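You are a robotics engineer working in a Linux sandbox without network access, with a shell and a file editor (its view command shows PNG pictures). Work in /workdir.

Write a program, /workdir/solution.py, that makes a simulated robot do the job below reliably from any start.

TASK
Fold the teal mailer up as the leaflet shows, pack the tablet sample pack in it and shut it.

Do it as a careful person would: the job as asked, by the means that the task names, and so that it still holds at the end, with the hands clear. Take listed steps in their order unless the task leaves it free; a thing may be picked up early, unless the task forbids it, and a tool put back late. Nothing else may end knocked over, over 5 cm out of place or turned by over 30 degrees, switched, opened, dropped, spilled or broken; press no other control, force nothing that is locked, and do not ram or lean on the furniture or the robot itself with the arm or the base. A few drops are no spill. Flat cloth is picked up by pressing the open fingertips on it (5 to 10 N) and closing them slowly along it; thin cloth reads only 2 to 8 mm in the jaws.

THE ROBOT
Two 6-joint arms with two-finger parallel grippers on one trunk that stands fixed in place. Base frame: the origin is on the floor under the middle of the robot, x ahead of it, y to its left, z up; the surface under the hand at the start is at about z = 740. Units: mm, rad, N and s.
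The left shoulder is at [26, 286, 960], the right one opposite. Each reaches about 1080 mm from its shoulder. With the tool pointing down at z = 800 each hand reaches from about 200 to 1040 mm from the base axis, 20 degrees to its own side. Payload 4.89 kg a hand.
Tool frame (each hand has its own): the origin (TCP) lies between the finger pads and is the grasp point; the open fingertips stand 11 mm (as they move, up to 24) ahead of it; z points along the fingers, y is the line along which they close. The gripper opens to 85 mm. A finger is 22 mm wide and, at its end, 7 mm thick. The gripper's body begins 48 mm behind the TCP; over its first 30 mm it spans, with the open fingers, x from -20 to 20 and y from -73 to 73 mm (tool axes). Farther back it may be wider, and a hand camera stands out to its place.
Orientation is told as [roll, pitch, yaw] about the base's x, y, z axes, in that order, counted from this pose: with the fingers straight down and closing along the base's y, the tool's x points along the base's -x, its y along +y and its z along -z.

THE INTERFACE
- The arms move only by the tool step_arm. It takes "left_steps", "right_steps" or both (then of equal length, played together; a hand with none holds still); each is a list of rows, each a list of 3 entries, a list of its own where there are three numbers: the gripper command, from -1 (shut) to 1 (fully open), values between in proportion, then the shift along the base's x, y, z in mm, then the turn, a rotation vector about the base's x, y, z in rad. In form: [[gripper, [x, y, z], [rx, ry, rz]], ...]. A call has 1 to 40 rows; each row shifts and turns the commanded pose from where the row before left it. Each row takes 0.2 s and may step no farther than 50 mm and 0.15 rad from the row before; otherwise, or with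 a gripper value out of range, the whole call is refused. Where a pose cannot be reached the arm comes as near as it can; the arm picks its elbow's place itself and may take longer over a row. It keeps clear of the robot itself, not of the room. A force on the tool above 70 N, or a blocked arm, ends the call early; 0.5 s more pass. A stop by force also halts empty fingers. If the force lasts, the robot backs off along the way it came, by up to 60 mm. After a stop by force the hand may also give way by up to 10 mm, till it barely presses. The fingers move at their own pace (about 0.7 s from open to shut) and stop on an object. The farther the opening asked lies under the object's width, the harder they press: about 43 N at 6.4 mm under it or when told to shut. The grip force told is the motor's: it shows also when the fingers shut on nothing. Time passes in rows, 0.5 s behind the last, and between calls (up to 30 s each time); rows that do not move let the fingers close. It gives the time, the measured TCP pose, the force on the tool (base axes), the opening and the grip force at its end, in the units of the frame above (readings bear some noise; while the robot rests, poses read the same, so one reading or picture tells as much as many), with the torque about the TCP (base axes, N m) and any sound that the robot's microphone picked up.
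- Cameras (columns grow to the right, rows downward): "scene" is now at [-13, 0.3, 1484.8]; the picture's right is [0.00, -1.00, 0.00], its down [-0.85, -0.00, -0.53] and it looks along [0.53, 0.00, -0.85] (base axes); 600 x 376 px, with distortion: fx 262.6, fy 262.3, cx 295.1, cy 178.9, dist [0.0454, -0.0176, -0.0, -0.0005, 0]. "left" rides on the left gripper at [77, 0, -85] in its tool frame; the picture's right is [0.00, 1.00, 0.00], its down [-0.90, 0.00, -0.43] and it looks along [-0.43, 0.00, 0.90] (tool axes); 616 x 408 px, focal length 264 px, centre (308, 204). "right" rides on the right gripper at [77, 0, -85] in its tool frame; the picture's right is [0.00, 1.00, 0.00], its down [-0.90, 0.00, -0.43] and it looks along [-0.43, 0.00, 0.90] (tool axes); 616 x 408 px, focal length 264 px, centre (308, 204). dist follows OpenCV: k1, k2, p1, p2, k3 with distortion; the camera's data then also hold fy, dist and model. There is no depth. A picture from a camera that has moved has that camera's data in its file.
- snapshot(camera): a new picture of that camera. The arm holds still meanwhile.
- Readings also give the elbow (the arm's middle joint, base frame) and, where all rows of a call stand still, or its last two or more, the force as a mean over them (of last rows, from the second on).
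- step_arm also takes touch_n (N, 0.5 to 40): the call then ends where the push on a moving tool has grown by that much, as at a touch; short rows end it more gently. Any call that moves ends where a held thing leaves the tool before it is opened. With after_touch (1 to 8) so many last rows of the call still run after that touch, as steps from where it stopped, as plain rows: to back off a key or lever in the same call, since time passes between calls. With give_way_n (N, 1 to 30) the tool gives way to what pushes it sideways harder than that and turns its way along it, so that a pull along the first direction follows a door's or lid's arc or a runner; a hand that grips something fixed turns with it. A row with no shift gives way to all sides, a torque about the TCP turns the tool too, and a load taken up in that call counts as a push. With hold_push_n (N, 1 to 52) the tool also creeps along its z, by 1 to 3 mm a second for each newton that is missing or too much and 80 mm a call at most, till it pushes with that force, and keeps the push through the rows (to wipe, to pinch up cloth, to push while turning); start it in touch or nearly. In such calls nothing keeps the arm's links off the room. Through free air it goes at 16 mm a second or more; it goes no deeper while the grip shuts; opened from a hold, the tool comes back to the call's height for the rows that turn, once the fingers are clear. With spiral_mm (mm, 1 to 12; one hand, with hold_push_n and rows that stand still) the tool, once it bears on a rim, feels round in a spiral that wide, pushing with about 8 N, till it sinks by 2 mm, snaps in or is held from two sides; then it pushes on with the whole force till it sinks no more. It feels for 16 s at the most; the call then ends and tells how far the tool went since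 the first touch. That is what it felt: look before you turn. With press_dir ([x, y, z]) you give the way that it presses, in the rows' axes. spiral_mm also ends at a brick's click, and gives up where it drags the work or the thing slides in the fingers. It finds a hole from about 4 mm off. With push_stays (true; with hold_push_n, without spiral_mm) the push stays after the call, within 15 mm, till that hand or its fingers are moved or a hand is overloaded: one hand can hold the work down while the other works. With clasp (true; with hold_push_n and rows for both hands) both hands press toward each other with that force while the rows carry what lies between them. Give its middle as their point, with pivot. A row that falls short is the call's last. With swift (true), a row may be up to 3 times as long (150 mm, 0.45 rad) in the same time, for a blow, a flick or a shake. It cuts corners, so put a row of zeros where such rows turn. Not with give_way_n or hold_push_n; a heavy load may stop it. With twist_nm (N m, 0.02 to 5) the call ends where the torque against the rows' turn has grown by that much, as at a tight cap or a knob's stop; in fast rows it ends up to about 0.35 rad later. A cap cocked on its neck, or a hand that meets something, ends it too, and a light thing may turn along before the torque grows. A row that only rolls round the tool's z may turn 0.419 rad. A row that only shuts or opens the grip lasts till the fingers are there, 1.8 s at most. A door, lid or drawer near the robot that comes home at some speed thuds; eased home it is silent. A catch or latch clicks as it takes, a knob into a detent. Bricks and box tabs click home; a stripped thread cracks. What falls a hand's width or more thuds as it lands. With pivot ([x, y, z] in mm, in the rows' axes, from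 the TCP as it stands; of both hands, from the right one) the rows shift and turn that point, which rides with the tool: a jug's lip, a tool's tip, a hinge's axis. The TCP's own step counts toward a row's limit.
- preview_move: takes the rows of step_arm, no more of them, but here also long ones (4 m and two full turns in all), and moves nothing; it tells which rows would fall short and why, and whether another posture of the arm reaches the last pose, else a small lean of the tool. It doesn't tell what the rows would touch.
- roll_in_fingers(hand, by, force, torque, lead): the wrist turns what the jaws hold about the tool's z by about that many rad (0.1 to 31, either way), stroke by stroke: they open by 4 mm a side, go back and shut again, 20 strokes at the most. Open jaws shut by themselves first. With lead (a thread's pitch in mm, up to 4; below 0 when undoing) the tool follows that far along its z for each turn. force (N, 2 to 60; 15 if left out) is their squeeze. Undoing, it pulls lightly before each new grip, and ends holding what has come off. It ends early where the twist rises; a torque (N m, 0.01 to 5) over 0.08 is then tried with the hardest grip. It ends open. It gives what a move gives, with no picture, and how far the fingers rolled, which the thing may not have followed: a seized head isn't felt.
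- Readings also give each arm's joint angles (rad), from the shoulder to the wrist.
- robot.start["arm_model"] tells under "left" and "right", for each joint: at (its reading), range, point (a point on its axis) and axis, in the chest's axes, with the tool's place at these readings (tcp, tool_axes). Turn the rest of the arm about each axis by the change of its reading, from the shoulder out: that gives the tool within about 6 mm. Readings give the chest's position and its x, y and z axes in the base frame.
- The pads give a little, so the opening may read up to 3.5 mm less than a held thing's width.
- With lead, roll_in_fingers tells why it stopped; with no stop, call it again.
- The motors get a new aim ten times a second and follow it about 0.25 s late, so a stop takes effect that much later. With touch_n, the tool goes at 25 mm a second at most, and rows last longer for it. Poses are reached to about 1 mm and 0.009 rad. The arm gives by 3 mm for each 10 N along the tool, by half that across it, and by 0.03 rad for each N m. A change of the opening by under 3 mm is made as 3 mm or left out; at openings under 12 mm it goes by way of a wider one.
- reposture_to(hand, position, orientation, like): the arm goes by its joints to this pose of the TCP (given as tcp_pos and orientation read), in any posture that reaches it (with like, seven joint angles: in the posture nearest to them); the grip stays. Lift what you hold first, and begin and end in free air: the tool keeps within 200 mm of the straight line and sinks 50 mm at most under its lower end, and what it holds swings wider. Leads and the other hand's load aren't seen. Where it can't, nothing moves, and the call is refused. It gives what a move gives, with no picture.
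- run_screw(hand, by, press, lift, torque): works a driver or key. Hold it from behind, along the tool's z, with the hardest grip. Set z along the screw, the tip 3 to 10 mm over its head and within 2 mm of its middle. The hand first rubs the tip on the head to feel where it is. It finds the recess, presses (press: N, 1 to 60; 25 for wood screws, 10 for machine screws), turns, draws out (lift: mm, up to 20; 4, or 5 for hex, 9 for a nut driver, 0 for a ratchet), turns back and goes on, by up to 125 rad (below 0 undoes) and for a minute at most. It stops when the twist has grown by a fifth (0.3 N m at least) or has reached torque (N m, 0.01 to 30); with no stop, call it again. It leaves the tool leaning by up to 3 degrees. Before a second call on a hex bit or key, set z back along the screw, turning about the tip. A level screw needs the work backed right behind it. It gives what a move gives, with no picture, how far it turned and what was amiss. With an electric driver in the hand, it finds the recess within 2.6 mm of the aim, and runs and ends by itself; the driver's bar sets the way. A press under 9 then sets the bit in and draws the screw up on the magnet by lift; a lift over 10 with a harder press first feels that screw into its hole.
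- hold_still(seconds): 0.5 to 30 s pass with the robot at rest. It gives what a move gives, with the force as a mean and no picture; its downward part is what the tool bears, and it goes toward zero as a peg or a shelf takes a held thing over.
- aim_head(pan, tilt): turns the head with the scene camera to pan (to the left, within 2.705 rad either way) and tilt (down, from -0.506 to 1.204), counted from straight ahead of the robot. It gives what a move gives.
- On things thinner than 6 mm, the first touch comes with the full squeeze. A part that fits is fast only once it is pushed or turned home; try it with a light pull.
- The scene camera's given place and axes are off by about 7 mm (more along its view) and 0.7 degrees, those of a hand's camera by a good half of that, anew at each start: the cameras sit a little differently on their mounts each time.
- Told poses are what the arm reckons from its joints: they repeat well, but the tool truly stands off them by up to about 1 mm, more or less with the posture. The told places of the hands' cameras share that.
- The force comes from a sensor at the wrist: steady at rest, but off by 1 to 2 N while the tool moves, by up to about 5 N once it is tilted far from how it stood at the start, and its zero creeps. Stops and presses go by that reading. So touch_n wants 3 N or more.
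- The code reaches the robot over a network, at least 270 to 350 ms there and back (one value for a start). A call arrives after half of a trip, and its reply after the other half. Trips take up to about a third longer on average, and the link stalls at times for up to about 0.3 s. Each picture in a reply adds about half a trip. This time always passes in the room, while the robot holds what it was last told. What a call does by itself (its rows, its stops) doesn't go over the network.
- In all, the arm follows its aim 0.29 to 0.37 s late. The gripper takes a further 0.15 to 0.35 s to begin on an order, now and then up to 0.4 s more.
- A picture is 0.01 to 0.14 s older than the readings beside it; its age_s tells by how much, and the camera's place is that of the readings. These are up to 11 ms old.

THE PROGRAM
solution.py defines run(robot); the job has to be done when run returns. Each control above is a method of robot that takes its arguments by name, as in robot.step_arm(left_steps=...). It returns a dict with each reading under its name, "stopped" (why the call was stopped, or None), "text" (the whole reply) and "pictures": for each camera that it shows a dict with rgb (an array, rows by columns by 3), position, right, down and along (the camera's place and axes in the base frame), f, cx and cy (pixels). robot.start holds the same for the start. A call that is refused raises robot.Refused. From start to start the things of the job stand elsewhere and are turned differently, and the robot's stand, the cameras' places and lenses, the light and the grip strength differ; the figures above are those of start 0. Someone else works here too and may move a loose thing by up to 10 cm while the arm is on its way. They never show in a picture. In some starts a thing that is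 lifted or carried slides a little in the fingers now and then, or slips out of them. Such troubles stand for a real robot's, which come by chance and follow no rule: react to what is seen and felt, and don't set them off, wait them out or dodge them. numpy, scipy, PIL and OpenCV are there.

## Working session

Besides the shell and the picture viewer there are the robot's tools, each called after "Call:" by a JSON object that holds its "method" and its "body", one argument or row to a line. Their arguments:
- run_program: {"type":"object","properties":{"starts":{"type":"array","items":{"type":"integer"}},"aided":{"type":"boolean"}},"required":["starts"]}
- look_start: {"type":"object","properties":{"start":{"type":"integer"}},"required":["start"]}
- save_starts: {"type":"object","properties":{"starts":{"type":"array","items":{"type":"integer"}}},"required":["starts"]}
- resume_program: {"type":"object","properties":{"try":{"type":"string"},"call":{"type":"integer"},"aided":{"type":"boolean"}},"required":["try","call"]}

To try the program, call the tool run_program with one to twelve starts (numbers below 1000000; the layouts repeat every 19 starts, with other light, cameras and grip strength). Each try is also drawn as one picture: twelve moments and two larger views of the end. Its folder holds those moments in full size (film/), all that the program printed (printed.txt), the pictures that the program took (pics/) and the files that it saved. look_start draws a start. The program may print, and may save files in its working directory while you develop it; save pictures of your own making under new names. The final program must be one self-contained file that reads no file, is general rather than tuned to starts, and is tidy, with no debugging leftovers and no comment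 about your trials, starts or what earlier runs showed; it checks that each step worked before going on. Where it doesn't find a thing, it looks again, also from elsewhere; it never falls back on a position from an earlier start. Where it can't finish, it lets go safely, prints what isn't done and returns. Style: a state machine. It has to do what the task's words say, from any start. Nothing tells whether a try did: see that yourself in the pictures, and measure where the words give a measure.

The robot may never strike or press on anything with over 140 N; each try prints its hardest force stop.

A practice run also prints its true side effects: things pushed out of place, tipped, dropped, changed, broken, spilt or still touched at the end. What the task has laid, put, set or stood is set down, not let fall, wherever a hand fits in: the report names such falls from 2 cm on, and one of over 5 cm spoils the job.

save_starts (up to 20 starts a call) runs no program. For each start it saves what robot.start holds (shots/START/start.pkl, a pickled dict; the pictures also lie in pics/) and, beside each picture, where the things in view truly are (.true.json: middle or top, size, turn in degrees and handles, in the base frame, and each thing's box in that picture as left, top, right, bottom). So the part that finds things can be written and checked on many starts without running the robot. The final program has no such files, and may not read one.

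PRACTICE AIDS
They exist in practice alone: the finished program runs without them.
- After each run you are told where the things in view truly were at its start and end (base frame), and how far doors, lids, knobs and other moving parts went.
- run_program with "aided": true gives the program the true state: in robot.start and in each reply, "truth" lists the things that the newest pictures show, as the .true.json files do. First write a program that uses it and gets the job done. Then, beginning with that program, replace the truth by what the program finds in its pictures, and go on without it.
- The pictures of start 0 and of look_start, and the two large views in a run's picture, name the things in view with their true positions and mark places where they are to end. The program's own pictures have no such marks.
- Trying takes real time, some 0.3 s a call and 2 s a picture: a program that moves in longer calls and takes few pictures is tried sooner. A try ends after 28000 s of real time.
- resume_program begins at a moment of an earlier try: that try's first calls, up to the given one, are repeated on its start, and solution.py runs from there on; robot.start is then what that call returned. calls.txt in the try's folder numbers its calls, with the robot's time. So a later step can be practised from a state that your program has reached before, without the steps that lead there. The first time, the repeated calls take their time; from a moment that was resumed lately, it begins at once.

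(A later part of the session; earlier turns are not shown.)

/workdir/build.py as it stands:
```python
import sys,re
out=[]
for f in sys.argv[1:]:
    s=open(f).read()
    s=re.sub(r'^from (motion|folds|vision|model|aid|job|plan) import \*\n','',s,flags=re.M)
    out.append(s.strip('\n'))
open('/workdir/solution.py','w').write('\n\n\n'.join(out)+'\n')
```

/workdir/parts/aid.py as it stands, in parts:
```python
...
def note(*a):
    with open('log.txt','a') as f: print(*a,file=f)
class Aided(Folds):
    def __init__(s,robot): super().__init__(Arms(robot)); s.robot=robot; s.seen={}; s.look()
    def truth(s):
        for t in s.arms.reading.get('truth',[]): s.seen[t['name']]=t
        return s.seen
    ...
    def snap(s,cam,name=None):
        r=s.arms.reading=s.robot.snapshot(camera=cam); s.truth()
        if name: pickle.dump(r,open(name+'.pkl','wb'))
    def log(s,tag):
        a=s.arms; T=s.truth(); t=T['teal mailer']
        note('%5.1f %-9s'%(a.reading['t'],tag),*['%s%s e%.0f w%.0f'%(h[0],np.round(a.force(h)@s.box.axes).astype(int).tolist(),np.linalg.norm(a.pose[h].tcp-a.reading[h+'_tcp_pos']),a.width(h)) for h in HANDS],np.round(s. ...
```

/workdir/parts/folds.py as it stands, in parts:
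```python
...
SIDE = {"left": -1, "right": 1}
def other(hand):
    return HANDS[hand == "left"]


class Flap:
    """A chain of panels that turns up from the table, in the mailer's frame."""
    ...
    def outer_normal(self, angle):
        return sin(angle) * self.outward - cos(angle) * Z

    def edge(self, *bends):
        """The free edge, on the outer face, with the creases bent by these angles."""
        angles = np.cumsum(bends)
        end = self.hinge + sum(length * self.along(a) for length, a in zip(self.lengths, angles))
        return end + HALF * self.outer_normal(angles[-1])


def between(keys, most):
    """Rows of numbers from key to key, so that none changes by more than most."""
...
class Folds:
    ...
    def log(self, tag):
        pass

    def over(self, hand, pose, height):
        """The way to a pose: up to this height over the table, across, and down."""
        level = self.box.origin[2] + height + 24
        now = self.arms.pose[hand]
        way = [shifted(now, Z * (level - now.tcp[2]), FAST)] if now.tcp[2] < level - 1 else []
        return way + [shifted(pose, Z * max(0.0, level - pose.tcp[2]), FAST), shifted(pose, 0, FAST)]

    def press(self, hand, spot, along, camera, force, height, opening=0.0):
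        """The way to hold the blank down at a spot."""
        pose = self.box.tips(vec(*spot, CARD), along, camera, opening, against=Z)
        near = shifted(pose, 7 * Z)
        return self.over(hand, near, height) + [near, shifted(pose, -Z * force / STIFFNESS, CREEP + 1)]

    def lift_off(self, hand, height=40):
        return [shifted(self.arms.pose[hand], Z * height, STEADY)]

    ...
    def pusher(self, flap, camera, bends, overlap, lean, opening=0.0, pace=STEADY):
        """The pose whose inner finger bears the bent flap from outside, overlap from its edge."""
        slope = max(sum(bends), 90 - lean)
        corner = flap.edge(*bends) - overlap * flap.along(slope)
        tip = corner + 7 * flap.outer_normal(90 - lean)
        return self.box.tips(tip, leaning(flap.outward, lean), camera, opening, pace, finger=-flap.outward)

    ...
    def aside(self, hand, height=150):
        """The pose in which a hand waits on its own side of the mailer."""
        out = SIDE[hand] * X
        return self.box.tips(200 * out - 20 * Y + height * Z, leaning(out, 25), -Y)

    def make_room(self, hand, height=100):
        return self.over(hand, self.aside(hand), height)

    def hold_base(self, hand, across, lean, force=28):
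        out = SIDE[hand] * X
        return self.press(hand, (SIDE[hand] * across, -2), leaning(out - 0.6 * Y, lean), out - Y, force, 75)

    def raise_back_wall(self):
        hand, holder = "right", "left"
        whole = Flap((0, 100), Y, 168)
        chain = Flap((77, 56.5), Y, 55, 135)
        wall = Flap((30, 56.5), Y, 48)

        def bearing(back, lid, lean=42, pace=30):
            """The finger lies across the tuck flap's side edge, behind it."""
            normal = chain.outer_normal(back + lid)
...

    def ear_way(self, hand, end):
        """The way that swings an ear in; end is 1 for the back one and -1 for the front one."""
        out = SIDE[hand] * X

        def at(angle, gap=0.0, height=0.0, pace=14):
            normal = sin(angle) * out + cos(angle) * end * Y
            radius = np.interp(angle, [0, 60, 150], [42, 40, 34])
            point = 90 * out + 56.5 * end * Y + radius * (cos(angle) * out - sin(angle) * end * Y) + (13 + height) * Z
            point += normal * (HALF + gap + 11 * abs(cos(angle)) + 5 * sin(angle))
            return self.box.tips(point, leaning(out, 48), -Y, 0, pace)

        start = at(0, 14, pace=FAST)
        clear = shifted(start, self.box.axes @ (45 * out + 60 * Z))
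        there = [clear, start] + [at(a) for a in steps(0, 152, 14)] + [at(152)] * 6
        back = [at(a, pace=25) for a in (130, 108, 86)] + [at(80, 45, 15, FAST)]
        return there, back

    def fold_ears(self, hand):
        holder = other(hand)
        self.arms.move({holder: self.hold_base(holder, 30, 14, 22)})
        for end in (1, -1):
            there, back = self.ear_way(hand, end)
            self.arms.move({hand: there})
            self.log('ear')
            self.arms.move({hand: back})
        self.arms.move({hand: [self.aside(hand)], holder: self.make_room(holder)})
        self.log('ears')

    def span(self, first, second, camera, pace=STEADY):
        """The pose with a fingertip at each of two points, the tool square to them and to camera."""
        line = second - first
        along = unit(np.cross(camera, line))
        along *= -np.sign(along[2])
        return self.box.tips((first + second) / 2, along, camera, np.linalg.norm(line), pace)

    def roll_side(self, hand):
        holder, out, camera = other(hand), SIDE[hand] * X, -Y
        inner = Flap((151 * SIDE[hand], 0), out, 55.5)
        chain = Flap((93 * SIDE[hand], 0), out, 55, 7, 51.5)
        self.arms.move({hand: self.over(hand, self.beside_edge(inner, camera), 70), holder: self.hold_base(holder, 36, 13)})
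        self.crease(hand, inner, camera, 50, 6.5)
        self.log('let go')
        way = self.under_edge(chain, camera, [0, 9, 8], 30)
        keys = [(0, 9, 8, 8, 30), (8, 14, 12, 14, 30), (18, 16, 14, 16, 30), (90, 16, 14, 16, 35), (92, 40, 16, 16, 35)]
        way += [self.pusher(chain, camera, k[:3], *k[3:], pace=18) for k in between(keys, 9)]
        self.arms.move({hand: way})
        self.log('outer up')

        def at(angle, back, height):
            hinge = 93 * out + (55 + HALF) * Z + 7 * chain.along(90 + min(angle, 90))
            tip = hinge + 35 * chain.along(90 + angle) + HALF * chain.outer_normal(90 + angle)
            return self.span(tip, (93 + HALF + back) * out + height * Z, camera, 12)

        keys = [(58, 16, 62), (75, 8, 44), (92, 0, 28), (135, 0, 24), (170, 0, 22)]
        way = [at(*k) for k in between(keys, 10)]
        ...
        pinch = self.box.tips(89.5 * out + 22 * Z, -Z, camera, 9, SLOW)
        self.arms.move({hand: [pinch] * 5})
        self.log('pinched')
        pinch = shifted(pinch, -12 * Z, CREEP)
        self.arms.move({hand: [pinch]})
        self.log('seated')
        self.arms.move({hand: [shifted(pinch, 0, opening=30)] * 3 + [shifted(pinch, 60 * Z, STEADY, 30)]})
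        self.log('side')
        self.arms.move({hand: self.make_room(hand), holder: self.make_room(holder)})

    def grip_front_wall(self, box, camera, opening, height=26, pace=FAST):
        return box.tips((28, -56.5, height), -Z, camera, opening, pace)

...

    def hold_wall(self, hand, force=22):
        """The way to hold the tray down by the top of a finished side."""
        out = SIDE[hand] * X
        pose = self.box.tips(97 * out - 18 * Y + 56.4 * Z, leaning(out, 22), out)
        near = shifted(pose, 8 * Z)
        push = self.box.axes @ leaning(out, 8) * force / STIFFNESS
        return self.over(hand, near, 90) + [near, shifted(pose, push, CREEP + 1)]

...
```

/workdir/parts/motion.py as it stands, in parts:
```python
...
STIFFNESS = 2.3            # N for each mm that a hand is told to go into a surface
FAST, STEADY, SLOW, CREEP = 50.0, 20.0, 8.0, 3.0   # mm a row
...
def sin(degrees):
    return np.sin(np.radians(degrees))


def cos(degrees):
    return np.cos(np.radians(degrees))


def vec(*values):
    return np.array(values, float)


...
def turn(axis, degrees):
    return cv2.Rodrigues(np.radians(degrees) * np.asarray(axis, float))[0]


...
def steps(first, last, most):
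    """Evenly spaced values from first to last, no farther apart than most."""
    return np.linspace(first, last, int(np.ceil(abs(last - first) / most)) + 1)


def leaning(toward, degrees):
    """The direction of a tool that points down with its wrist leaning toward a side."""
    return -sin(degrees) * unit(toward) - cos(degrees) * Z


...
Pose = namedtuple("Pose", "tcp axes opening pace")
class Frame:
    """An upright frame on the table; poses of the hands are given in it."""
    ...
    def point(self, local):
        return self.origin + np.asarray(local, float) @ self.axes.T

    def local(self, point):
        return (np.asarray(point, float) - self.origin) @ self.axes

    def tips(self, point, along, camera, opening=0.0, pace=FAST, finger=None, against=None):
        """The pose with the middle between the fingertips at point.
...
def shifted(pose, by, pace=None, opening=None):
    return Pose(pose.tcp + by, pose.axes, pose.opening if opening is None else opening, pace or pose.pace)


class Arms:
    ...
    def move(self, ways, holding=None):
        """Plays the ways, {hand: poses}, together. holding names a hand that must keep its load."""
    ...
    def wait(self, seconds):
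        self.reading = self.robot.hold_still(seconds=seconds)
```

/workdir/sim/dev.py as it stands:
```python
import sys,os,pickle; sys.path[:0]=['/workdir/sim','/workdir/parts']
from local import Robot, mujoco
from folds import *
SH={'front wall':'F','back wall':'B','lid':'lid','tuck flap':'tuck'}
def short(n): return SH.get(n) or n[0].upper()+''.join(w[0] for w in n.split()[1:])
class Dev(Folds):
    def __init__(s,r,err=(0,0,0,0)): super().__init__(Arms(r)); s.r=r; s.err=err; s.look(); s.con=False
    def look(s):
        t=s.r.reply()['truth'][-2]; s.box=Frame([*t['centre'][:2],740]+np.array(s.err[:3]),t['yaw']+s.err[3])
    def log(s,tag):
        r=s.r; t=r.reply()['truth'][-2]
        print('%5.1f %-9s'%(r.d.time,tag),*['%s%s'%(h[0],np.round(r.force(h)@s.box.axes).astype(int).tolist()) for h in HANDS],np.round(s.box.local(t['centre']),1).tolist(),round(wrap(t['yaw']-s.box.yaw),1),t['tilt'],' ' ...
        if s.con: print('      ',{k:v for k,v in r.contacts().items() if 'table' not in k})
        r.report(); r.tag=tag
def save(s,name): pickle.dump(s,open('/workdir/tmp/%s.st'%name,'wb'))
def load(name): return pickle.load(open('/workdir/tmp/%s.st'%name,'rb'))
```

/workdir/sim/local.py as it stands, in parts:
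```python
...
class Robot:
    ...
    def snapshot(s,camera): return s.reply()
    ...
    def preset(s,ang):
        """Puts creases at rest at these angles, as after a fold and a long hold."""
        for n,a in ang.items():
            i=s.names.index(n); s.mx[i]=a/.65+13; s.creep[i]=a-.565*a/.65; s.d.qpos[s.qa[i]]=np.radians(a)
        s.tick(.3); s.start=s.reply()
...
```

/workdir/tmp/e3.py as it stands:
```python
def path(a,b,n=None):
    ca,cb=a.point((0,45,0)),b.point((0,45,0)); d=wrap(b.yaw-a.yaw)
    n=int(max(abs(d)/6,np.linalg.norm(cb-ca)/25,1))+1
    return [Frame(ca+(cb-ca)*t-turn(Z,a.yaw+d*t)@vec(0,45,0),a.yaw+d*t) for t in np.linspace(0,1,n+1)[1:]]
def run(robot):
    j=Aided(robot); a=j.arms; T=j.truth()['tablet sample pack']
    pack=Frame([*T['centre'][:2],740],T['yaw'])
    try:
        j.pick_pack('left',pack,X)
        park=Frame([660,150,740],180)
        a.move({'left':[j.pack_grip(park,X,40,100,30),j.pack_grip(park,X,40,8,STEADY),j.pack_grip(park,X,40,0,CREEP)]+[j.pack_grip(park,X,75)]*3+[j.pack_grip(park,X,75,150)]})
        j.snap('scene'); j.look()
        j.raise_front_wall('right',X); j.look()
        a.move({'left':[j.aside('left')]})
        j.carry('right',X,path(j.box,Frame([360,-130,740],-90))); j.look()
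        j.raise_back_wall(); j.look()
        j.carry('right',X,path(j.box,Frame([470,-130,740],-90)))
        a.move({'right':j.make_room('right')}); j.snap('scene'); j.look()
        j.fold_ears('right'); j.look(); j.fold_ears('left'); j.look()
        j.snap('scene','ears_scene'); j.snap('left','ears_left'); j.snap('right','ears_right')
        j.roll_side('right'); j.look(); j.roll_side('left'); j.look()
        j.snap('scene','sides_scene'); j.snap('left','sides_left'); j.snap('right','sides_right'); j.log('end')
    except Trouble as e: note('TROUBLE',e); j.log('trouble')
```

```bash
cd /workdir && python - <<'E'
s=open('parts/folds.py').read()
i=s.index('    def raise_back_wall'); k=s.index('    def ear_way')
s=s[:i]+'''    def wall_grip(self, hand, opening=0.0, height=26.0, pace=FAST, box=None, camera=None):
        """The pose of a hand on the front wall, on its own side of the notch."""
        out = SIDE[hand] * X
        return (box or self.box).tips(36 * out - 56.5 * Y + height * Z, -Z, out if camera is None else camera, opening, pace)

    def take_front_wall(self, hand, camera=None):
        """The way to grip the front wall from above."""
        def at(forward, opening, height, pace):
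            return shifted(self.wall_grip(hand, opening, height, pace, camera=camera), self.box.axes @ Y * -forward)

        return self.over(hand, at(6, 50, 70, FAST), 90) + [at(4, 50, 26, STEADY)] + [at(0, 0, 26, SLOW)] * 5

    def leave_front_wall(self, hand):
        pose = self.arms.pose[hand]
        rest = shifted(pose, Z * (self.wall_grip(hand).tcp[2] - pose.tcp[2]), SLOW)
        return [rest] + [shifted(rest, 0, opening=36)] * 3 + [shifted(rest, 62 * Z, STEADY, 36)]

    def pin(self, hand, force=16):
        """The pose in which the hand on the front wall presses the mailer on the table."""
        return shifted(self.wall_grip(hand), -Z * force / STIFFNESS, CREEP)

    def tilt(self, hand, pivot, angle):
        """The way in which the hand on the front wall tips the far side up about a line pivot from the middle."""
        grip, middle = self.wall_grip(hand, pace=SLOW), self.box.point(SIDE[hand] * pivot * X)
        turns = [turn(self.box.axes @ Y, SIDE[hand] * a) for a in steps(0, angle, 3)]
        return [grip._replace(tcp=middle + t @ (grip.tcp - middle), axes=t @ grip.axes) for t in turns]

    def carry(self, hand, camera, frames):
        """Slides the mailer through these frames by its front wall."""
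        self.arms.move({hand: self.take_front_wall(hand, camera)})
        self.log('gripped')
        self.arms.move({hand: [self.wall_grip(hand, 0, 27, 30, box, camera) for box in frames]})
        self.box = frames[-1]
        self.log('carried')

    def wedge(self, hand, edge, overlap, pace, lean=50):
        """The pose of the shut fingers, pointing inward and down, with a card's edge on their back."""
        out = SIDE[hand] * X
        along = leaning(out, lean)
        return self.box.tips(edge + overlap * along + 7 * (cos(lean) * out - sin(lean) * Z), along, -Y, 0, pace)

    def get_under(self, hand, edge, pivot, angle):
        """The hand on the front wall tips the mailer up and lets this edge down on the other one's fingers."""
        holder, out = other(hand), SIDE[hand] * X
        under = self.wedge(hand, vec(*edge, 24), 18, SLOW)
        beside = shifted(under, self.box.axes @ (30 * out + 6 * Z))
        tilt = self.tilt(holder, pivot, angle)
        self.arms.move({holder: tilt, hand: self.over(hand, shifted(beside, 25 * Z), 80) + [shifted(beside, 0, STEADY), under]})
        self.log('tilted')
        return tilt[::-1]

    def raise_back_wall(self):
        hand, holder, camera = "right", "left", X
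        side = Flap((77, 56.5), Y, 55, 134)
        chain = Flap((0, 56.5), Y, 55, 109.5, 47)
        wall = Flap((-20, 56.5), Y, 55)

        def bearing(back, lid):
            return self.wedge(hand, side.edge(back, lid) + 9 * sin(back + lid) * Y, 18, 30)

        def along(keys):
            return [self.pusher(chain, camera, k[:3], *k[3:], pace=35) for k in between(keys, 10)]

        way = self.get_under(hand, (77, 245), 126, 9) + self.leave_front_wall(holder)
        self.arms.move({holder: way})
        self.arms.move({holder: self.hold_base(holder, 5, 30, 32)})
        self.log('under')
        self.arms.move({hand: [bearing(*k) for k in between([(4, 5), (17, 13), (76, 11)], 8)]})
        self.log('raised')
        way = [bearing(*k) for k in between([(76, 11), (24, 0)], 12)]
        way += [shifted(way[-1], self.box.axes @ vec(40, 0, 0)), shifted(way[-1], self.box.axes @ vec(60, 20, 30))]
        self.arms.move({hand: way})
        behind = self.pusher(chain, camera, [26, 0, 0], 5, 25)
        self.arms.move({hand: [shifted(behind, self.box.axes @ vec(110, 18, 20), FAST), shifted(behind, self.box.axes @ vec(0, 12, 0), FAST)],
                        holder: self.lift_off(holder, 30) + self.press(holder, (-180, 0), leaning(-X, 12), -X, 32, 70, 70)[1:]})
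        self.log('hold')
        way = along([(26, 0, 0, 10, 25), (45, 4, 1, 20, 25), (76, 11, 3, 22, 25), (102, 11, 3, 22, 25)])
        behind = self.pusher(wall, camera, [102], 7, 28)
        way += [shifted(behind, self.box.axes @ vec(0, -10, 50)), behind]
        way += [self.pusher(wall, camera, [a], 7, lean, pace=12) for a, lean in between([(106, 28), (145, 12)], 8)]
        self.arms.move({hand: way})
        self.arms.wait(5)
        self.log('over')
        way = [self.pusher(wall, camera, [a], 7, lean) for a, lean in between([(145, 12), (105, 28), (95, 45)], 10)]
        way.append(shifted(way[-1], self.box.axes @ vec(0, 70, 30), FAST))
        self.arms.move({hand: way})
        self.log('back up')
        self.arms.move({hand: [shifted(way[-1], self.box.axes @ vec(230, 70, 60), FAST), self.aside(hand)],
                        holder: self.make_room(holder)})

'''+s[k:]
i=s.index('    def fold_ears'); k=s.index('    def span')
s=s[:i]+'''    def hand_over(self, holder):
        """The holder takes the front wall, which the other hand leaves."""
        if self.arms.pose[other(holder)].opening == 0 and self.box.local(self.arms.pose[other(holder)].tcp)[2] < 60:
            self.arms.move({other(holder): self.leave_front_wall(other(holder)) + [self.aside(other(holder))]})
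        self.arms.move({holder: self.take_front_wall(holder) + [self.pin(holder)]})

    def fold_ears(self, hand):
        for end in (1, -1):
            there, back = self.ear_way(hand, end)
            self.arms.move({hand: there})
            self.log('ear')
            self.arms.move({hand: back})
        self.arms.move({hand: [self.aside(hand)]})
        self.log('ears')

'''+s[k:]
i=s.index('        inner = Flap((151'); k=s.index("        self.log('outer up')")
s=s[:i]+'''        chain = Flap((93 * SIDE[hand], 0), out, 55, 7, 51.5)
        self.arms.move({holder: self.get_under(hand, (206 * SIDE[hand], 0), 100, 6) + [self.pin(holder, 20)]})
        self.log('under')
        keys = [(9, 3, 3, 18, 50), (18, 8, 7, 18, 50), (50, 8, 7, 16, 50), (90, 8, 7, 16, 40), (92, 40, 12, 16, 35)]
        self.arms.move({hand: [self.pusher(chain, camera, k[:3], *k[3:], pace=18) for k in between(keys, 9)]})
'''+s[k:]
s=s.replace("        self.arms.move({hand: self.make_room(hand), holder: self.make_room(holder)})\n\n","        self.arms.move({hand: self.make_room(hand)})\n\n")
i=s.index('    def grip_front_wall'); k=s.index('    def hold_wall')
s=s[:i]+s[k:]
open('parts/folds.py','w').write(s)
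E
cd sim && cat > t1.py <<'E'
from dev import *
import sys
e=eval(sys.argv[1])
r=Robot((440,-100),-90); r.preset({'front wall':82}); j=Dev(r,e)
j.arms.move({'left':j.take_front_wall('left'),'right':[j.aside('right')]})
j.raise_back_wall(); j.look(); j.hand_over('left'); j.fold_ears('right'); j.hand_over('right'); j.fold_ears('left'); save(j,'ears')
j.roll_side('left'); j.hand_over('left'); j.roll_side('right'); j.arms.move({'left':j.leave_front_wall('left')+[j.aside('left')]}); save(j,'sides')
E
(python t1.py "(2,2,0,0)" > ../tmp/o2.txt &  python t1.py "(0,0,0,0)" > ../tmp/o1.txt; wait); cut -c1-200 ../tmp/o1.txt; grep "back up\|side\|!" ../tmp/o2.txt | cut -c1-200
```

```text
  8.6 tilted    l[1, 0, 3] r[0, 0, 0] [-1.7, -0.1, 21.9] 0.0 8.5 F=90 Low=2 Lwt=4 Liw=2
 15.8 under     l[0, 0, 37] r[0, 0, 0] [-9.9, 5.9, 1.3] 2.5 0.0 F=84
 19.1 raised    l[0, 0, 37] r[0, 0, 0] [-10.0, 6.0, 1.3] 2.5 0.0 F=84
 27.1 hold      l[0, 1, 36] r[0, 0, 0] [-10.1, 6.1, 1.5] 2.5 0.0 F=84 Lwt=-1 Liw=1
 38.0 over      l[0, 0, 36] r[0, 0, 0] [-10.2, 5.6, 1.5] 2.5 0.0 F=83 Lwt=-1 Liw=1
 40.5 back up   l[0, 0, 36] r[0, 0, 0] [-10.2, 5.6, 1.5] 2.5 0.0 F=83 Lwt=-1 Liw=1
 55.6 ear       l[-1, 0, 18] r[0, 0, 0] [-0.2, -0.1, 1.3] -0.1 0.1 F=90
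 62.8 ear       l[0, 0, 17] r[1, 1, 0] [-0.2, 0.0, 1.4] -0.1 0.1 F=90 Rfe=151
 65.8 ears      l[1, 0, 17] r[0, 0, 0] [0.2, -0.0, 1.4] 0.0 0.1 F=90 Rfe=88
 81.1 ear       l[0, 0, 0] r[1, 0, 18] [0.2, -0.1, 1.4] 0.1 0.1 F=90 Rfe=88
 88.3 ear       l[-1, 1, 0] r[0, 0, 17] [0.2, 0.1, 1.4] 0.1 0.1 F=90 Rfe=88 Lfe=151
 91.3 ears      l[0, 0, 0] r[-1, 0, 17] [-0.2, 0.0, 1.4] 0.0 0.1 F=90 Rfe=88 Lfe=88
 94.2 tilted    l[0, 0, 0] r[0, 0, 1] [0.9, -0.0, 12.7] 0.1 5.9 F=90 Rfe=88 Rbe=3 Row=4 Lfe=88
 96.1 under     l[-1, 0, -1] r[-1, 0, 22] [0.1, -0.0, 1.4] 0.0 0.1 F=90 Rfe=88 Lfe=88 Low=7 Lwt=4 Liw=4
100.0 outer up  l[-4, 0, 2] r[-1, 0, 21] [0.0, 0.2, 1.3] -0.1 0.1 F=90 Rfe=88 Lfe=90 Low=91 Lwt=39 Liw=14
103.7 rolled    l[0, 0, 5] r[-2, -1, 21] [-0.2, -0.1, 1.3] -0.1 0.1 F=90 Rfe=88 Lfe=90 Low=91 Lwt=116 Liw=50
105.4 pinched   l[1, 0, 5] r[-2, 0, 21] [-0.2, -0.1, 1.3] -0.1 0.1 F=90 Rfe=88 Lfe=90 Low=90 Lwt=110 Liw=67
   [click left]
107.1 seated    l[0, 0, 5] r[-1, 0, 21] [-0.1, 0.0, 1.3] -0.1 0.1 F=90 Rfe=88 Lfe=90 Low=90 Lwt=90 Liw=90
   ! l link | left outer wall 1.8; l link | left inner wall 1.6
109.2 side      l[0, 0, 0] r[-1, 0, 21] [0.0, 0.0, 1.3] 0.0 0.1 F=90 Rfe=88 Lfe=90 Low=90 Lwt=90 Liw=90
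123.8 tilted    l[0, 0, 0] r[0, 0, 0] [-0.5, -0.1, 12.3] 0.0 5.9 F=90 Rfe=88 Lfe=90 Lbe=4 Low=90 Lwt=90 Liw=90
125.7 under     l[0, 0, 22] r[0, 0, -1] [0.1, 0.1, 1.3] 0.0 0.2 F=90 Rfe=88 Row=7 Rwt=4 Riw=4 Lfe=90 Low=90 Lwt=90 Liw=90
129.6 outer up  l[0, 0, 21] r[4, 0, 2] [0.2, 0.3, 1.3] 0.2 0.2 F=90 Rfe=90 Row=91 Rwt=40 Riw=14 Lfe=90 Low=90 Lwt=90 Liw=90
133.3 rolled    l[1, 0, 21] r[-1, 0, 5] [0.3, 0.1, 1.3] 0.2 0.1 F=90 Rfe=90 Row=91 Rwt=116 Riw=49 Lfe=90 Low=90 Lwt=90 Liw=90
   [click right]
135.0 pinched   l[1, 0, 21] r[1, 0, 3] [0.3, -0.0, 1.3] 0.2 0.1 F=90 Rfe=90 Row=90 Rwt=90 Riw=90 Lfe=90 Low=90 Lwt=90 Liw=90
136.7 seated    l[1, 0, 21] r[1, 0, 4] [0.3, -0.0, 1.3] 0.2 0.1 F=90 Rfe=90 Row=90 Rwt=90 Riw=90 Lfe=90 Low=90 Lwt=90 Liw=90
   ! r link | right inner wall 1.6; r link | right outer wall 1.8
138.8 side      l[0, 0, 21] r[0, 0, 0] [0.2, -0.0, 1.3] 0.2 0.2 F=90 Rfe=90 Row=90 Rwt=90 Riw=90 Lfe=90 Low=90 Lwt=90 Liw=90
 40.5 back up   l[0, 0, 36] r[0, 0, 0] [-9.0, 6.3, 1.5] 2.9 0.0 F=83 Lwt=-1 Liw=1
   ! l link | left outer wall 1.7; l link | left inner wall 1.6
109.2 side      l[0, 0, 0] r[-3, -1, 21] [1.5, -0.3, 1.3] 0.0 0.1 F=90 Rfe=88 Lfe=90 Low=90 Lwt=90 Liw=90
   ! l follower | front wall -5.3
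   ! r link | right inner wall 1.7; r link | right outer wall 1.8
138.8 side      l[-1, 0, 21] r[0, 0, 0] [1.9, 0.2, 1.3] 0.2 0.2 F=90 Rfe=90 Row=90 Rwt=90 Riw=90 Lfe=90 Low=90 Lwt=90 Liw=90
```

```bash
cd /workdir && python - <<'E'
s=open('parts/folds.py').read()
i=s.index('    def wedge'); k=s.index('    def raise_back_wall')
s=s[:i]+'''    def get_under(self, hand, under, pivot, angle):
        """The hand on the front wall tips the mailer up for the other one to reach under it; gives its way back."""
        beside = shifted(under, self.box.axes @ (35 * SIDE[hand] * X + 5 * Z), STEADY)
        tilt = self.tilt(other(hand), pivot, angle)
        self.arms.move({other(hand): tilt, hand: self.over(hand, shifted(beside, 25 * Z), 80) + [beside, shifted(under, 0, SLOW)]})
        self.log('tilted')
        return tilt[::-1]

'''+s[k:]
s=s.replace('''        def bearing(back, lid):
            return self.wedge(hand, side.edge(back, lid) + 9 * sin(back + lid) * Y, 18, 30)
''','''        def bearing(back, lid, beside=0.0):
            """The lower finger of the open hand lies under the tuck flap's side edge."""
            up, lengthwise = -side.outer_normal(back + lid), side.along(back + lid)
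            along = -sin(57) * X - cos(57) * up
            return self.box.tips(side.edge(back, lid) + 18 * along + beside * X, along, -lengthwise, 60, 30, finger=-up)
''').replace("self.get_under(hand, (77, 245), 126, 9)","self.get_under(hand, bearing(3, 3.8), 126, 9)").replace("[(4, 5), (17, 13), (76, 11)]","[(3, 3.8), (17, 13), (76, 11)]")
s=s.replace('''        way = [bearing(*k) for k in between([(76, 11), (24, 0)], 12)]
        way += [shifted(way[-1], self.box.axes @ vec(40, 0, 0)), shifted(way[-1], self.box.axes @ vec(60, 20, 30))]
''','''        way = [bearing(*k) for k in between([(76, 11), (28, 0)], 12)] + [bearing(28, 0, 70), shifted(bearing(28, 0, 90), self.box.axes @ vec(0, 20, 50))]
''')
s=s.replace("self.get_under(hand, (206 * SIDE[hand], 0), 100, 6)","self.get_under(hand, self.pusher(chain, camera, (9.5, 2, 2), 18, 50), 100, 6)").replace("keys = [(9, 3, 3, 18, 50), (18","keys = [(9.5, 2, 2, 18, 50), (18")
open('parts/folds.py','w').write(s)
E
cd sim; (python t1.py "(3,3,0,0)" > ../tmp/o2.txt &  python t1.py "(0,0,0,0)" > ../tmp/o1.txt; wait); cut -c1-200 ../tmp/o1.txt | grep -v " ear  "; grep "raised\|back up\|side\|!" ../tmp/o2.txt | cut -c1-200
```

```text
  8.6 tilted    l[1, 0, 3] r[0, 0, 0] [-1.7, -0.1, 21.9] 0.0 8.5 F=90 Low=2 Lwt=4 Liw=2
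 15.8 under     l[0, 0, 37] r[0, 0, 0] [-6.1, 2.0, 1.3] -0.4 0.0 F=84 B=3 lid=3
 19.1 raised    l[0, 0, 37] r[0, 1, -1] [-6.2, 1.9, 1.3] -0.4 0.0 F=84 B=75 lid=10 tuck=1
   ! right UNREACHABLE -7.9; right joint4 margin 0.0
 26.9 hold      l[0, 1, 36] r[0, 0, 0] [-6.3, 2.1, 1.4] -0.3 0.0 F=84 B=35 Lwt=-1 Liw=1
   ! right UNREACHABLE -7.9; right joint4 margin 0.0
 37.8 over      l[0, -1, 36] r[0, 7, 9] [-6.3, 0.5, 1.3] -0.6 0.1 F=84 B=140 lid=1 Rbe=-6 Lbe=-6 Lwt=-1 Liw=1
 40.3 back up   l[0, -1, 36] r[0, 0, 0] [-6.3, 1.1, 1.4] -0.4 0.0 F=84 B=81 Lwt=-1 Liw=1
 65.6 ears      l[1, 0, 17] r[0, 0, 0] [0.1, -0.1, 1.4] 0.0 0.1 F=90 B=80 Rfe=88 Rbe=86
 91.1 ears      l[0, 0, 0] r[-1, 0, 17] [-0.2, -0.0, 1.4] -0.1 0.1 F=90 B=80 Rfe=88 Rbe=86 Lfe=88 Lbe=86
 94.2 tilted    l[0, 0, 0] r[0, 0, 0] [0.8, 0.0, 12.3] 0.1 5.9 F=90 B=81 Rfe=88 Rbe=86 Row=5 Lfe=88 Lbe=86
 96.1 under     l[0, 0, 0] r[0, 0, 22] [0.1, 0.1, 1.4] 0.0 0.1 F=90 B=80 Rfe=88 Rbe=86 Lfe=88 Lbe=86 Low=8 Lwt=4 Liw=4
100.0 outer up  l[-4, 0, 2] r[0, 1, 20] [0.1, 0.5, 1.3] -0.2 0.1 F=90 B=81 Rfe=88 Rbe=86 Lfe=90 Lbe=92 Low=91 Lwt=39 Liw=14
103.7 rolled    l[1, 0, 6] r[-1, 1, 20] [-0.0, 0.5, 1.3] -0.2 0.1 F=90 B=88 Rfe=88 Rbe=86 Lfe=90 Lbe=90 Low=90 Lwt=111 Liw=56
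   [click left]
105.4 pinched   l[0, 0, 3] r[-1, 1, 19] [-0.0, 0.5, 1.3] -0.2 0.1 F=90 B=85 Rfe=88 Rbe=86 Lfe=90 Lbe=90 Low=90 Lwt=90 Liw=90
107.1 seated    l[0, 0, 4] r[0, 1, 20] [-0.0, 0.6, 1.3] -0.2 0.1 F=90 B=85 Rfe=88 Rbe=86 Lfe=90 Lbe=90 Low=90 Lwt=90 Liw=90
   ! l link | left outer wall 1.8; l link | left inner wall 1.5
109.2 side      l[0, 0, 0] r[0, 1, 20] [0.1, 0.6, 1.3] -0.2 0.1 F=90 B=85 Rfe=88 Rbe=86 Lfe=90 Lbe=90 Low=90 Lwt=90 Liw=90
124.0 tilted    l[0, 0, 0] r[0, 0, 0] [-0.7, -0.1, 11.5] 0.0 6.0 F=89 B=85 Rfe=88 Rbe=86 Lfe=90 Lbe=90 Low=90 Lwt=90 Liw=90
125.9 under     l[-1, 0, 22] r[0, 0, 0] [-0.1, 0.1, 1.3] 0.0 0.2 F=90 B=85 Rfe=88 Rbe=86 Row=7 Rwt=4 Riw=4 Lfe=90 Lbe=90 Low=90 Lwt=90 Liw=90
129.8 outer up  l[-1, 1, 20] r[4, 0, 2] [-0.2, 0.5, 1.3] 0.3 0.1 F=90 B=85 Rfe=90 Rbe=93 Row=91 Rwt=40 Riw=13 Lfe=90 Lbe=90 Low=90 Lwt=90 Liw=90
133.5 rolled    l[0, 0, 20] r[-1, 0, 5] [0.1, 0.3, 1.3] 0.4 0.1 F=90 B=88 Rfe=90 Rbe=90 Row=90 Rwt=112 Riw=55 Lfe=90 Lbe=90 Low=90 Lwt=90 Liw=90
   [click right]
135.2 pinched   l[0, 0, 20] r[1, 0, 3] [0.1, 0.3, 1.3] 0.3 0.1 F=90 B=85 Rfe=90 Rbe=90 Row=90 Rwt=90 Riw=90 Lfe=90 Lbe=90 Low=90 Lwt=90 Liw=90
136.9 seated    l[0, 0, 20] r[1, 0, 4] [0.1, 0.4, 1.3] 0.3 0.1 F=90 B=85 Rfe=90 Rbe=90 Row=90 Rwt=90 Riw=90 Lfe=90 Lbe=90 Low=90 Lwt=90 Liw=90
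   ! r link | right inner wall 1.5; r link | right outer wall 1.8
139.0 side      l[0, 0, 20] r[0, 0, 0] [0.1, 0.4, 1.3] 0.3 0.1 F=90 B=85 Rfe=90 Rbe=90 Row=90 Rwt=90 Riw=90 Lfe=90 Lbe=90 Low=90 Lwt=90 Liw=90
 19.1 raised    l[0, 0, 37] r[0, 1, -1] [-3.4, 2.3, 1.3] -0.4 0.0 F=84 B=76 lid=10 tuck=1
   ! right UNREACHABLE -5.3; right joint4 margin 0.0
   ! right UNREACHABLE -5.3; right joint4 margin 0.0
 40.3 back up   l[0, -1, 36] r[0, 0, 0] [-3.5, 1.4, 1.4] -0.4 0.0 F=84 B=81 Lwt=-1
   ! r follower | right back ear 2.4
   ! r follower | right front ear 2.3
   ! l link | left outer wall 1.7; l link | left inner wall 1.7
109.2 side      l[0, 0, 0] r[-1, 0, 21] [2.7, 0.2, 1.3] 0.0 0.1 F=90 B=85 Rfe=89 Rbe=88 Lfe=90 Lbe=90 Low=90 Lwt=90 Liw=90
   ! r follower | right inner wall 2.4
   ! r follower | right inner wall 2.4
   ! r link | right inner wall 1.7; r link | right outer wall 1.8
139.0 side      l[-2, 2, 18] r[0, 0, 0] [2.4, 1.0, 1.3] 0.4 0.1 F=90 B=85 Rfe=90 Rbe=90 Row=90 Rwt=90 Riw=90 Lfe=90 Lbe=90 Low=90 Lwt=90 Liw=90
```

```bash
cd /workdir && python - <<'E'
s=open('parts/folds.py').read()
s=s.replace('''            up, lengthwise = -side.outer_normal(back + lid), side.along(back + lid)
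            along = -sin(57) * X - cos(57) * up
            return self.box.tips(side.edge(back, lid) + 18 * along + beside * X, along, -lengthwise, 60, 30, finger=-up)
''','''            slope, twist = back + lid, 0.5 * (back + lid)
            up, lengthwise = -side.outer_normal(twist), side.along(twist)
            along = -sin(57) * X - cos(57) * up
            edge = side.edge(back, lid) + 11 * sin(slope - twist) * side.outer_normal(slope)
            return self.box.tips(edge + 20 * along + beside * X, along, -lengthwise, 60, 30, finger=-up)
''').replace("bearing(3, 3.8)","bearing(3.2, 4.4)").replace("(3, 3.8), (17","(3.2, 4.4), (17")
open('parts/folds.py','w').write(s)
s=open('tmp/e3.py').read()
i=s.index("        a.move({'left':[j.aside"); k=s.index("    except")
s=s[:i]+'''        a.move({'right':j.make_room('right')})
        j.carry('left',-X,path(j.box,Frame([430,-130,740],-90))); j.look()
        j.raise_back_wall(); j.snap('scene'); j.look()
        j.hand_over('left'); j.look(); j.fold_ears('right'); j.hand_over('right'); j.look(); j.fold_ears('left')
        j.snap('left','ears_left'); j.log('ears')
        j.roll_side('left'); j.hand_over('left'); j.snap('right'); j.look(); j.roll_side('right')
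        a.move({'left':j.leave_front_wall('left')+[j.aside('left')]})
        j.snap('scene','sides_scene'); j.snap('left','sides_left'); j.snap('right','sides_right'); j.log('end')
'''+s[k:]
open('tmp/e3.py','w').write(s)
E
python build.py parts/motion.py parts/folds.py parts/aid.py tmp/e3.py; cd sim; sed 's/; j.look(); j.hand_over.*//; /roll_side/d' t1.py > t0.py; python t0.py "(0,0,0,0)" | cut -c1-150;  python - <<'E'
from dev import *
r=Robot((440,-100),-90); j=Dev(r)
side = Flap((77, 56.5), Y, 55, 134)
back,lid=3.2,4.4
slope, twist = back + lid, 0.5 * (back + lid)
up, lengthwise = -side.outer_normal(twist), side.along(twist)
along = -sin(57) * X - cos(57) * up
print(side.edge(back, lid) + 11 * sin(slope - twist) * side.outer_normal(slope)+20*along)
E
```

```text
  8.6 tilted    l[1, 0, 3] r[0, 0, 0] [-1.7, -0.1, 21.9] 0.0 8.5 F=90 Low=2 Lwt=4 Liw=2
 15.8 under     l[0, 0, 37] r[0, 0, 0] [-6.2, 2.3, 1.3] -0.3 0.0 F=84 B=3 lid=3
 19.1 raised    l[0, 0, 37] r[0, 1, -1] [-6.3, 2.3, 1.3] -0.3 0.0 F=84 B=76 lid=10
 26.9 hold      l[0, 1, 36] r[0, 0, 0] [-6.4, 2.4, 1.4] -0.2 0.0 F=84 B=35 Lwt=-1 Liw=1
 37.8 over      l[0, -1, 36] r[0, 8, 9] [-6.4, 0.7, 1.3] -0.5 0.1 F=83 B=141 lid=1 Rbe=-7 Lbe=-7 Lwt=-1 Liw=1
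 40.3 back up   l[0, -1, 36] r[0, 0, 0] [-6.5, 1.4, 1.4] -0.3 0.0 F=84 B=81 Lwt=-1 Liw=1
[ 60.22658864 245.24060705   9.21339582]
```

Call:
{"method": "run_program", "body": {
  "starts": [0],
  "aided": true
}}

```text
start 0: the program crashed; ended at 150 s after 39 calls; force stops 0; side effects: post front is still touched; picture: runs/019_start0/film.png
truly, at the start (base frame, mm): teal mailer middle [462.0, -131.0, 741.0], turned -58.0 degrees; tablet sample pack middle [451.0, 106.0, 754.0], turned -131.0 degrees; teal mailer inside top [465.0, -129.0, 743.0], turned -58.0 degrees; teal mailer left lid wing middle [549.0, 45.0, 741.0], turned to 0.0 degrees (shut 90.0, open 0.0); teal mailer tuck flap middle [669.0, 0.0, 741.0], turned to -0.0 degrees (shut 90.0, open 0.0); teal mailer right inner wall middle [559.0, -285.0, 741.0], turned to 0.0 degrees (shut 90.0, open 0.0); teal mailer right wall top middle [543.0, -260.0, 741.0], turned to 0.0 degrees (shut 90.0, open 0.0); teal mailer lid middle [602.0, -42.0, 741.0], turned to -0.0 degrees (shut 90.0, open 0.0); yellow plug middle [470.0, -544.0, 747.0], turned 0.0 degrees; teal mailer right front ear middle [453.0, -272.0, 741.0], turned to -0.0 degrees (shut 90.0, open 0.0); teal mailer right outer wall middle [526.0, -234.0, 741.0], turned to -0.0 degrees (shut 90.0, open 0.0); teal mailer left back ear middle [470.0, 10.0, 741.0], turned to 0.0 degrees (shut 90.0, open 0.0); teal mailer right back ear middle [593.0, -184.0, 741.0], turned to 0.0 degrees (shut 90.0, open 0.0); green plug middle [390.0, -544.0, 747.0], turned 0.0 degrees; red plug middle [430.0, -588.0, 747.0], turned 0.0 degrees; teal mailer back wall middle [533.0, -86.0, 741.0], turned to -0.0 degrees (shut 90.0,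 open 0.0)
truly, at the end (base frame, mm): teal mailer middle [432.0, -124.0, 742.0], turned -90.0 degrees; tablet sample pack middle [660.0, 150.0, 754.0], turned 180.0 degrees; teal mailer inside top [436.0, -124.0, 743.0], turned -90.0 degrees; teal mailer front wall middle [376.0, -123.0, 769.0], turned to 90.1 degrees (shut 90.0, open 0.0); teal mailer right front ear middle [400.0, -217.0, 768.0], turned to 81.9 degrees (shut 90.0, open 0.0); teal mailer right outer wall middle [432.0, -245.0, 742.0], turned to 0.1 degrees (shut 90.0, open 0.0); teal mailer right back ear middle [472.0, -219.0, 774.0], turned to 77.5 degrees (shut 90.0, open 0.0); teal mailer back wall middle [496.0, -124.0, 768.0], turned to 73.5 degrees (shut 90.0, open 0.0); teal mailer left front ear middle [401.0, -31.0, 768.0], turned to 83.8 degrees (shut 90.0, open 0.0); teal mailer lid middle [519.0, -124.0, 847.0], turned to 0.4 degrees (shut 90.0, open 0.0); teal mailer left back ear middle [473.0, -28.0, 774.0], turned to 77.7 degrees (shut 90.0, open 0.0); teal mailer right inner wall middle [431.0, -306.0, 742.0], turned to -0.0 degrees (shut 90.0, open 0.0); teal mailer left lid wing middle [520.0, -22.0, 848.0], turned to 0.8 degrees (shut 90.0, open 0.0); teal mailer right lid wing middle [519.0, -226.0, 848.0], turned to 0.0 degrees (shut 90.0, open 0.0); teal mailer left inner wall middle [433.0, 59.0, 742.0], turned to 0.6 degrees (shut 90.0, open 0.0); teal mailer left outer wall middle [433.0, -3.0, 742.0], turned to 0.1 degrees (shut 90.0, open 0.0)
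truly, parts that move: teal mailer left lid wing turns from 90 (shut) to 0 (open) degrees: 0 at the start, 0 to 0.8 on the way, 0.8 at the end; teal mailer tuck flap turns from 90 (shut) to 0 (open) degrees: -0 at the start, -0 to 1 on the way, 1 at the end; teal mailer right inner wall turns from 90 (shut) to 0 (open) degrees: 0 at the start, 0 to 0 on the way, -0 at the end; teal mailer right wall top turns from 90 (shut) to 0 (open) degrees: 0 at the start, 0 to 0 on the way, 0 at the end; teal mailer lid turns from 90 (shut) to 0 (open) degrees: -0 at the start, -0 to 10.7 on the way, 0.4 at the end; teal mailer right front ear turns from 90 (shut) to 0 (open) degrees: -0 at the start, -7.5 to 151.6 on the way, 81.9 at the end; teal mailer right outer wall turns from 90 (shut) to 0 (open) degrees: -0 at the start, -0 to 0.2 on the way, 0.1 at the end; teal mailer left back ear turns from 90 (shut) to 0 (open) degrees: 0 at the start, -6.7 to 143.8 on the way, 77.7 at the end
Traceback (most recent call last):
  File "solution.py", line 594, in run
    j.snap('left','ears_left'); j.log('ears')
                                ~~~~~^^^^^^^^
  File "solution.py", line 574, in log
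    note('%5.1f %-9s'%(a.reading['t'],tag),*['%s%s e%.0f w%.0f'%(h[0],np.round(a.force(h)@s.box.axes).astype(int).tolist(),np.linalg.norm(a.pose[h].tcp-a.reading[h+'_tcp_pos']),a.width(h)) for h in HANDS],np.round(s.box.local(t['centre'])).astype(int).tolist(),round(wrap(t['yaw']-s.box.yaw)),t['tilt'],' '.join('%s=%.0f'%(short(k[12:]),v['now']) for k,v in sorted(T.items()) if abs(v.get('now',0))>1.5),*(['SOUND',a.reading['text'].split('sound')[1][:80]] if 'sound' in a.reading['text'] else []))
                       ~~~~~~~~~^^^^^
KeyError: 't'
```

```bash
cd /workdir && cat runs/019*/log.txt | cut -c1-250
```

```text
  5.2 picked    l[0, 1, -1] e1 w52 r[0, 0, 0] e0 w85 [0, 0, 1] 0 0 
 23.1 creased   l[-5, 0, 31] e14 w0 r[2, -15, 7] e4 w42 [1, 2, 1] 0 0 F=42
 25.1 let go    l[-5, -1, 31] e14 w0 r[0, 0, 0] e1 w40 [1, 2, 1] 0 0 F=17
 35.6 over      l[-5, 1, 30] e14 w0 r[1, -6, 4] e2 w0 [1, 3, 1] 0 0 F=138 Lfe=-8 Rfe=-8
 39.3 front up  l[0, -1, -1] e1 w0 r[0, 0, 0] e2 w0 [1, 3, 2] 0 0 F=80
 49.6 gripped   l[1, 0, 0] e2 w3 r[1, -1, 1] e1 w0 [-1, 1, 2] 0 0 F=90
 51.8 carried   l[0, 0, -1] e1 w3 r[1, 0, 1] e1 w0 [-1, 1, 2] 0 0 F=90
 55.5 tilted    l[1, 0, 2] e2 w3 r[1, 0, 2] e1 w60 [-3, 1, 21] 0 8 F=90 Lbe=2 Liw=2 Low=3 Lwt=4
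 63.7 under     l[-4, -4, 28] e13 w0 r[2, 1, 1] e1 w60 [-6, 1, 1] 0 0 B=4 F=80 Liw=2 lid=3
 67.3 raised    l[-3, -3, 28] e13 w0 r[4, 2, 1] e1 w61 [-6, 1, 1] 0 0 B=76 F=80 Liw=2 lid=11
 77.4 hold      l[-2, -3, 34] e13 w73 r[1, 0, 0] e1 w0 [-6, 1, 2] 0 0 B=32 F=80
 89.3 over      l[-2, -3, 33] e13 w73 r[2, 5, 4] e4 w0 [-6, 0, 2] 0 0 B=139 F=80 Lbe=-7 Rbe=-7
 92.1 back up   l[-2, -3, 33] e13 w73 r[1, 0, 1] e1 w0 [-6, 0, 2] 0 0 B=79 F=80
109.6 ear       l[-2, -2, 14] e7 w3 r[2, 0, 2] e0 w0 [0, 1, 1] 0 0 B=74 F=90 Rbe=144
117.3 ear       l[0, -1, 11] e6 w3 r[2, 1, 1] e1 w0 [0, 1, 2] 0 0 B=74 F=90 Rbe=78 Rfe=152
121.0 ears      l[0, 0, 11] e6 w3 r[1, 0, 0] e1 w0 [0, 1, 2] 0 0 B=74 F=90 Rbe=78 Rfe=82
137.7 ear       l[-1, -2, -1] e1 w0 r[1, -4, 21] e7 w3 [0, 0, 1] 0 0 B=74 F=90 Lbe=144 Rbe=78 Rfe=82
145.5 ear       l[-1, 1, -1] e1 w0 r[3, -2, 18] e7 w3 [0, 1, 2] 0 0 B=74 F=90 Lbe=78 Lfe=154 Rbe=78 Rfe=82
149.2 ears      l[0, 0, -1] e1 w0 r[4, -2, 18] e7 w3 [0, 1, 2] 0 0 B=74 F=90 Lbe=78 Lfe=84 Rbe=78 Rfe=82
```

```bash
cd /workdir && python - <<'E'
s=open('parts/aid.py').read()
s=s.replace("r=s.arms.reading=s.robot.snapshot(camera=cam); s.truth()","r=s.robot.snapshot(camera=cam); s.arms.reading['truth']=r['truth']; s.truth()")
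s=s.replace("""        a=s.arms; T=s.truth()""","""        s.states[s.arms.reading['t']]=((s.box.origin,s.box.yaw),{h:tuple(p) for h,p in s.arms.pose.items()},s.seen); pickle.dump(s.states,open('states.pkl','wb'))
        a=s.arms; T=s.truth()""").replace("s.seen={}; s.look()","s.seen={}; s.states={}; s.look()")
s+='''    def restore(s,states):
        t=s.robot.start['t']; k=min(states,key=lambda a:abs(a-t)); b,p=states[k][:2]; s.box=Frame(*b); s.arms.pose={h:Pose(np.array(q[0]),np.array(q[1]),*q[2:]) for h,q in p.items()}; note('restored',k,t)
'''
open('parts/aid.py','w').write(s)
E
tail -4 runs/019_start0/calls.txt; cat > tmp/e4.py <<'E'
def run(robot):
    j=Aided(robot); a=j.arms; j.box=Frame([432,-123.5,740],-90)
    a.pose['right']=shifted(a.pose['right'],-6.5*Z,opening=0.0); a.pose['left']=shifted(a.pose['left'],0,opening=0.0)
    try:
        j.roll_side('left'); j.hand_over('left'); j.snap('right'); j.look(); j.roll_side('right')
        a.move({'left':j.leave_front_wall('left')+[j.aside('left')]})
        j.snap('scene','sides_scene'); j.snap('left','sides_left'); j.snap('right','sides_right'); j.log('end')
    except Trouble as e: note('TROUBLE',e); j.log('trouble')
E
python build.py parts/motion.py parts/folds.py parts/aid.py tmp/e4.py
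```

```text
36 145.5 s step_arm
37 147.4 s step_arm
38 149.2 s step_arm
39 149.4 s snapshot
```

Call:
{"method": "resume_program", "body": {
  "try": "019_start0",
  "call": 38,
  "aided": true
}}

```text
start 0: the program ran to its end; ended at 216 s after 23 calls; force stops 0; side effects: none; picture: runs/020_start0/film.png
truly, at the start (base frame, mm): teal mailer middle [462.0, -131.0, 741.0], turned -58.0 degrees; tablet sample pack middle [451.0, 106.0, 754.0], turned -131.0 degrees; teal mailer inside top [465.0, -129.0, 743.0], turned -58.0 degrees; teal mailer left lid wing middle [549.0, 45.0, 741.0], turned to 0.0 degrees (shut 90.0, open 0.0); teal mailer tuck flap middle [669.0, 0.0, 741.0], turned to -0.0 degrees (shut 90.0, open 0.0); teal mailer right inner wall middle [559.0, -285.0, 741.0], turned to 0.0 degrees (shut 90.0, open 0.0); teal mailer right wall top middle [543.0, -260.0, 741.0], turned to 0.0 degrees (shut 90.0, open 0.0); teal mailer lid middle [602.0, -42.0, 741.0], turned to -0.0 degrees (shut 90.0, open 0.0); yellow plug middle [470.0, -544.0, 747.0], turned 0.0 degrees; teal mailer right front ear middle [453.0, -272.0, 741.0], turned to -0.0 degrees (shut 90.0, open 0.0); teal mailer right outer wall middle [526.0, -234.0, 741.0], turned to -0.0 degrees (shut 90.0, open 0.0); teal mailer left back ear middle [470.0, 10.0, 741.0], turned to 0.0 degrees (shut 90.0, open 0.0); teal mailer right back ear middle [593.0, -184.0, 741.0], turned to 0.0 degrees (shut 90.0, open 0.0); green plug middle [390.0, -544.0, 747.0], turned 0.0 degrees; red plug middle [430.0, -588.0, 747.0], turned 0.0 degrees; teal mailer back wall middle [533.0, -86.0, 741.0], turned to -0.0 degrees (shut 90.0, open 0.0)
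truly, at the end (base frame, mm): teal mailer middle [433.0, -126.0, 741.0], turned -90.0 degrees; tablet sample pack middle [660.0, 150.0, 754.0], turned 180.0 degrees; teal mailer inside top [437.0, -125.0, 743.0], turned -90.0 degrees; teal mailer left inner wall middle [433.0, -16.0, 805.0], turned to 68.0 degrees (shut 90.0, open 0.0); teal mailer right wall top middle [433.0, -254.0, 788.0], turned to 31.0 degrees (shut 90.0, open 0.0); teal mailer left wall top middle [433.0, 5.0, 786.0], turned to 28.9 degrees (shut 90.0, open 0.0); teal mailer right inner wall middle [433.0, -231.0, 804.0], turned to 70.1 degrees (shut 90.0, open 0.0); teal mailer left lid wing middle [513.0, -23.0, 850.0], turned to 0.7 degrees (shut 90.0, open 0.0); teal mailer right lid wing middle [514.0, -227.0, 850.0], turned to 0.0 degrees (shut 90.0, open 0.0); teal mailer right outer wall middle [433.0, -236.0, 763.0], turned to 50.7 degrees (shut 90.0, open 0.0); teal mailer left outer wall middle [433.0, -14.0, 762.0], turned to 47.9 degrees (shut 90.0, open 0.0); teal mailer right front ear middle [397.0, -219.0, 771.0], turned to 82.0 degrees (shut 90.0, open 0.0); teal mailer left front ear middle [396.0, -33.0, 771.0], turned to 83.8 degrees (shut 90.0, open 0.0); teal mailer right back ear middle [472.0, -221.0, 772.0], turned to 77.6 degrees (shut 90.0, open 0.0); teal mailer left back ear middle [471.0, -30.0, 772.0], turned to 77.7 degrees (shut 90.0, open 0.0); teal mailer tuck flap middle [530.0, -125.0, 926.0], turned to 0.9 degrees (shut 90.0, open 0.0)
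truly, parts that move: teal mailer left lid wing turns from 90 (shut) to 0 (open) degrees: 0 at the start, 0 to 0.8 on the way, 0.7 at the end; teal mailer tuck flap turns from 90 (shut) to 0 (open) degrees: -0 at the start, -0 to 1 on the way, 0.9 at the end; teal mailer right inner wall turns from 90 (shut) to 0 (open) degrees: 0 at the start, 0 to 122.7 on the way, 70.1 at the end; teal mailer right wall top turns from 90 (shut) to 0 (open) degrees: 0 at the start, 0 to 52.3 on the way, 31 at the end; teal mailer lid turns from 90 (shut) to 0 (open) degrees: -0 at the start, -0 to 10.7 on the way, 0.3 at the end; teal mailer right front ear turns from 90 (shut) to 0 (open) degrees: -0 at the start, -7.5 to 151.6 on the way, 82 at the end; teal mailer right outer wall turns from 90 (shut) to 0 (open) degrees: -0 at the start, -0 to 90.5 on the way, 50.7 at the end; teal mailer left back ear turns from 90 (shut) to 0 (open) degrees: 0 at the start, -6.7 to 143.8 on the way, 77.7 at the end
```

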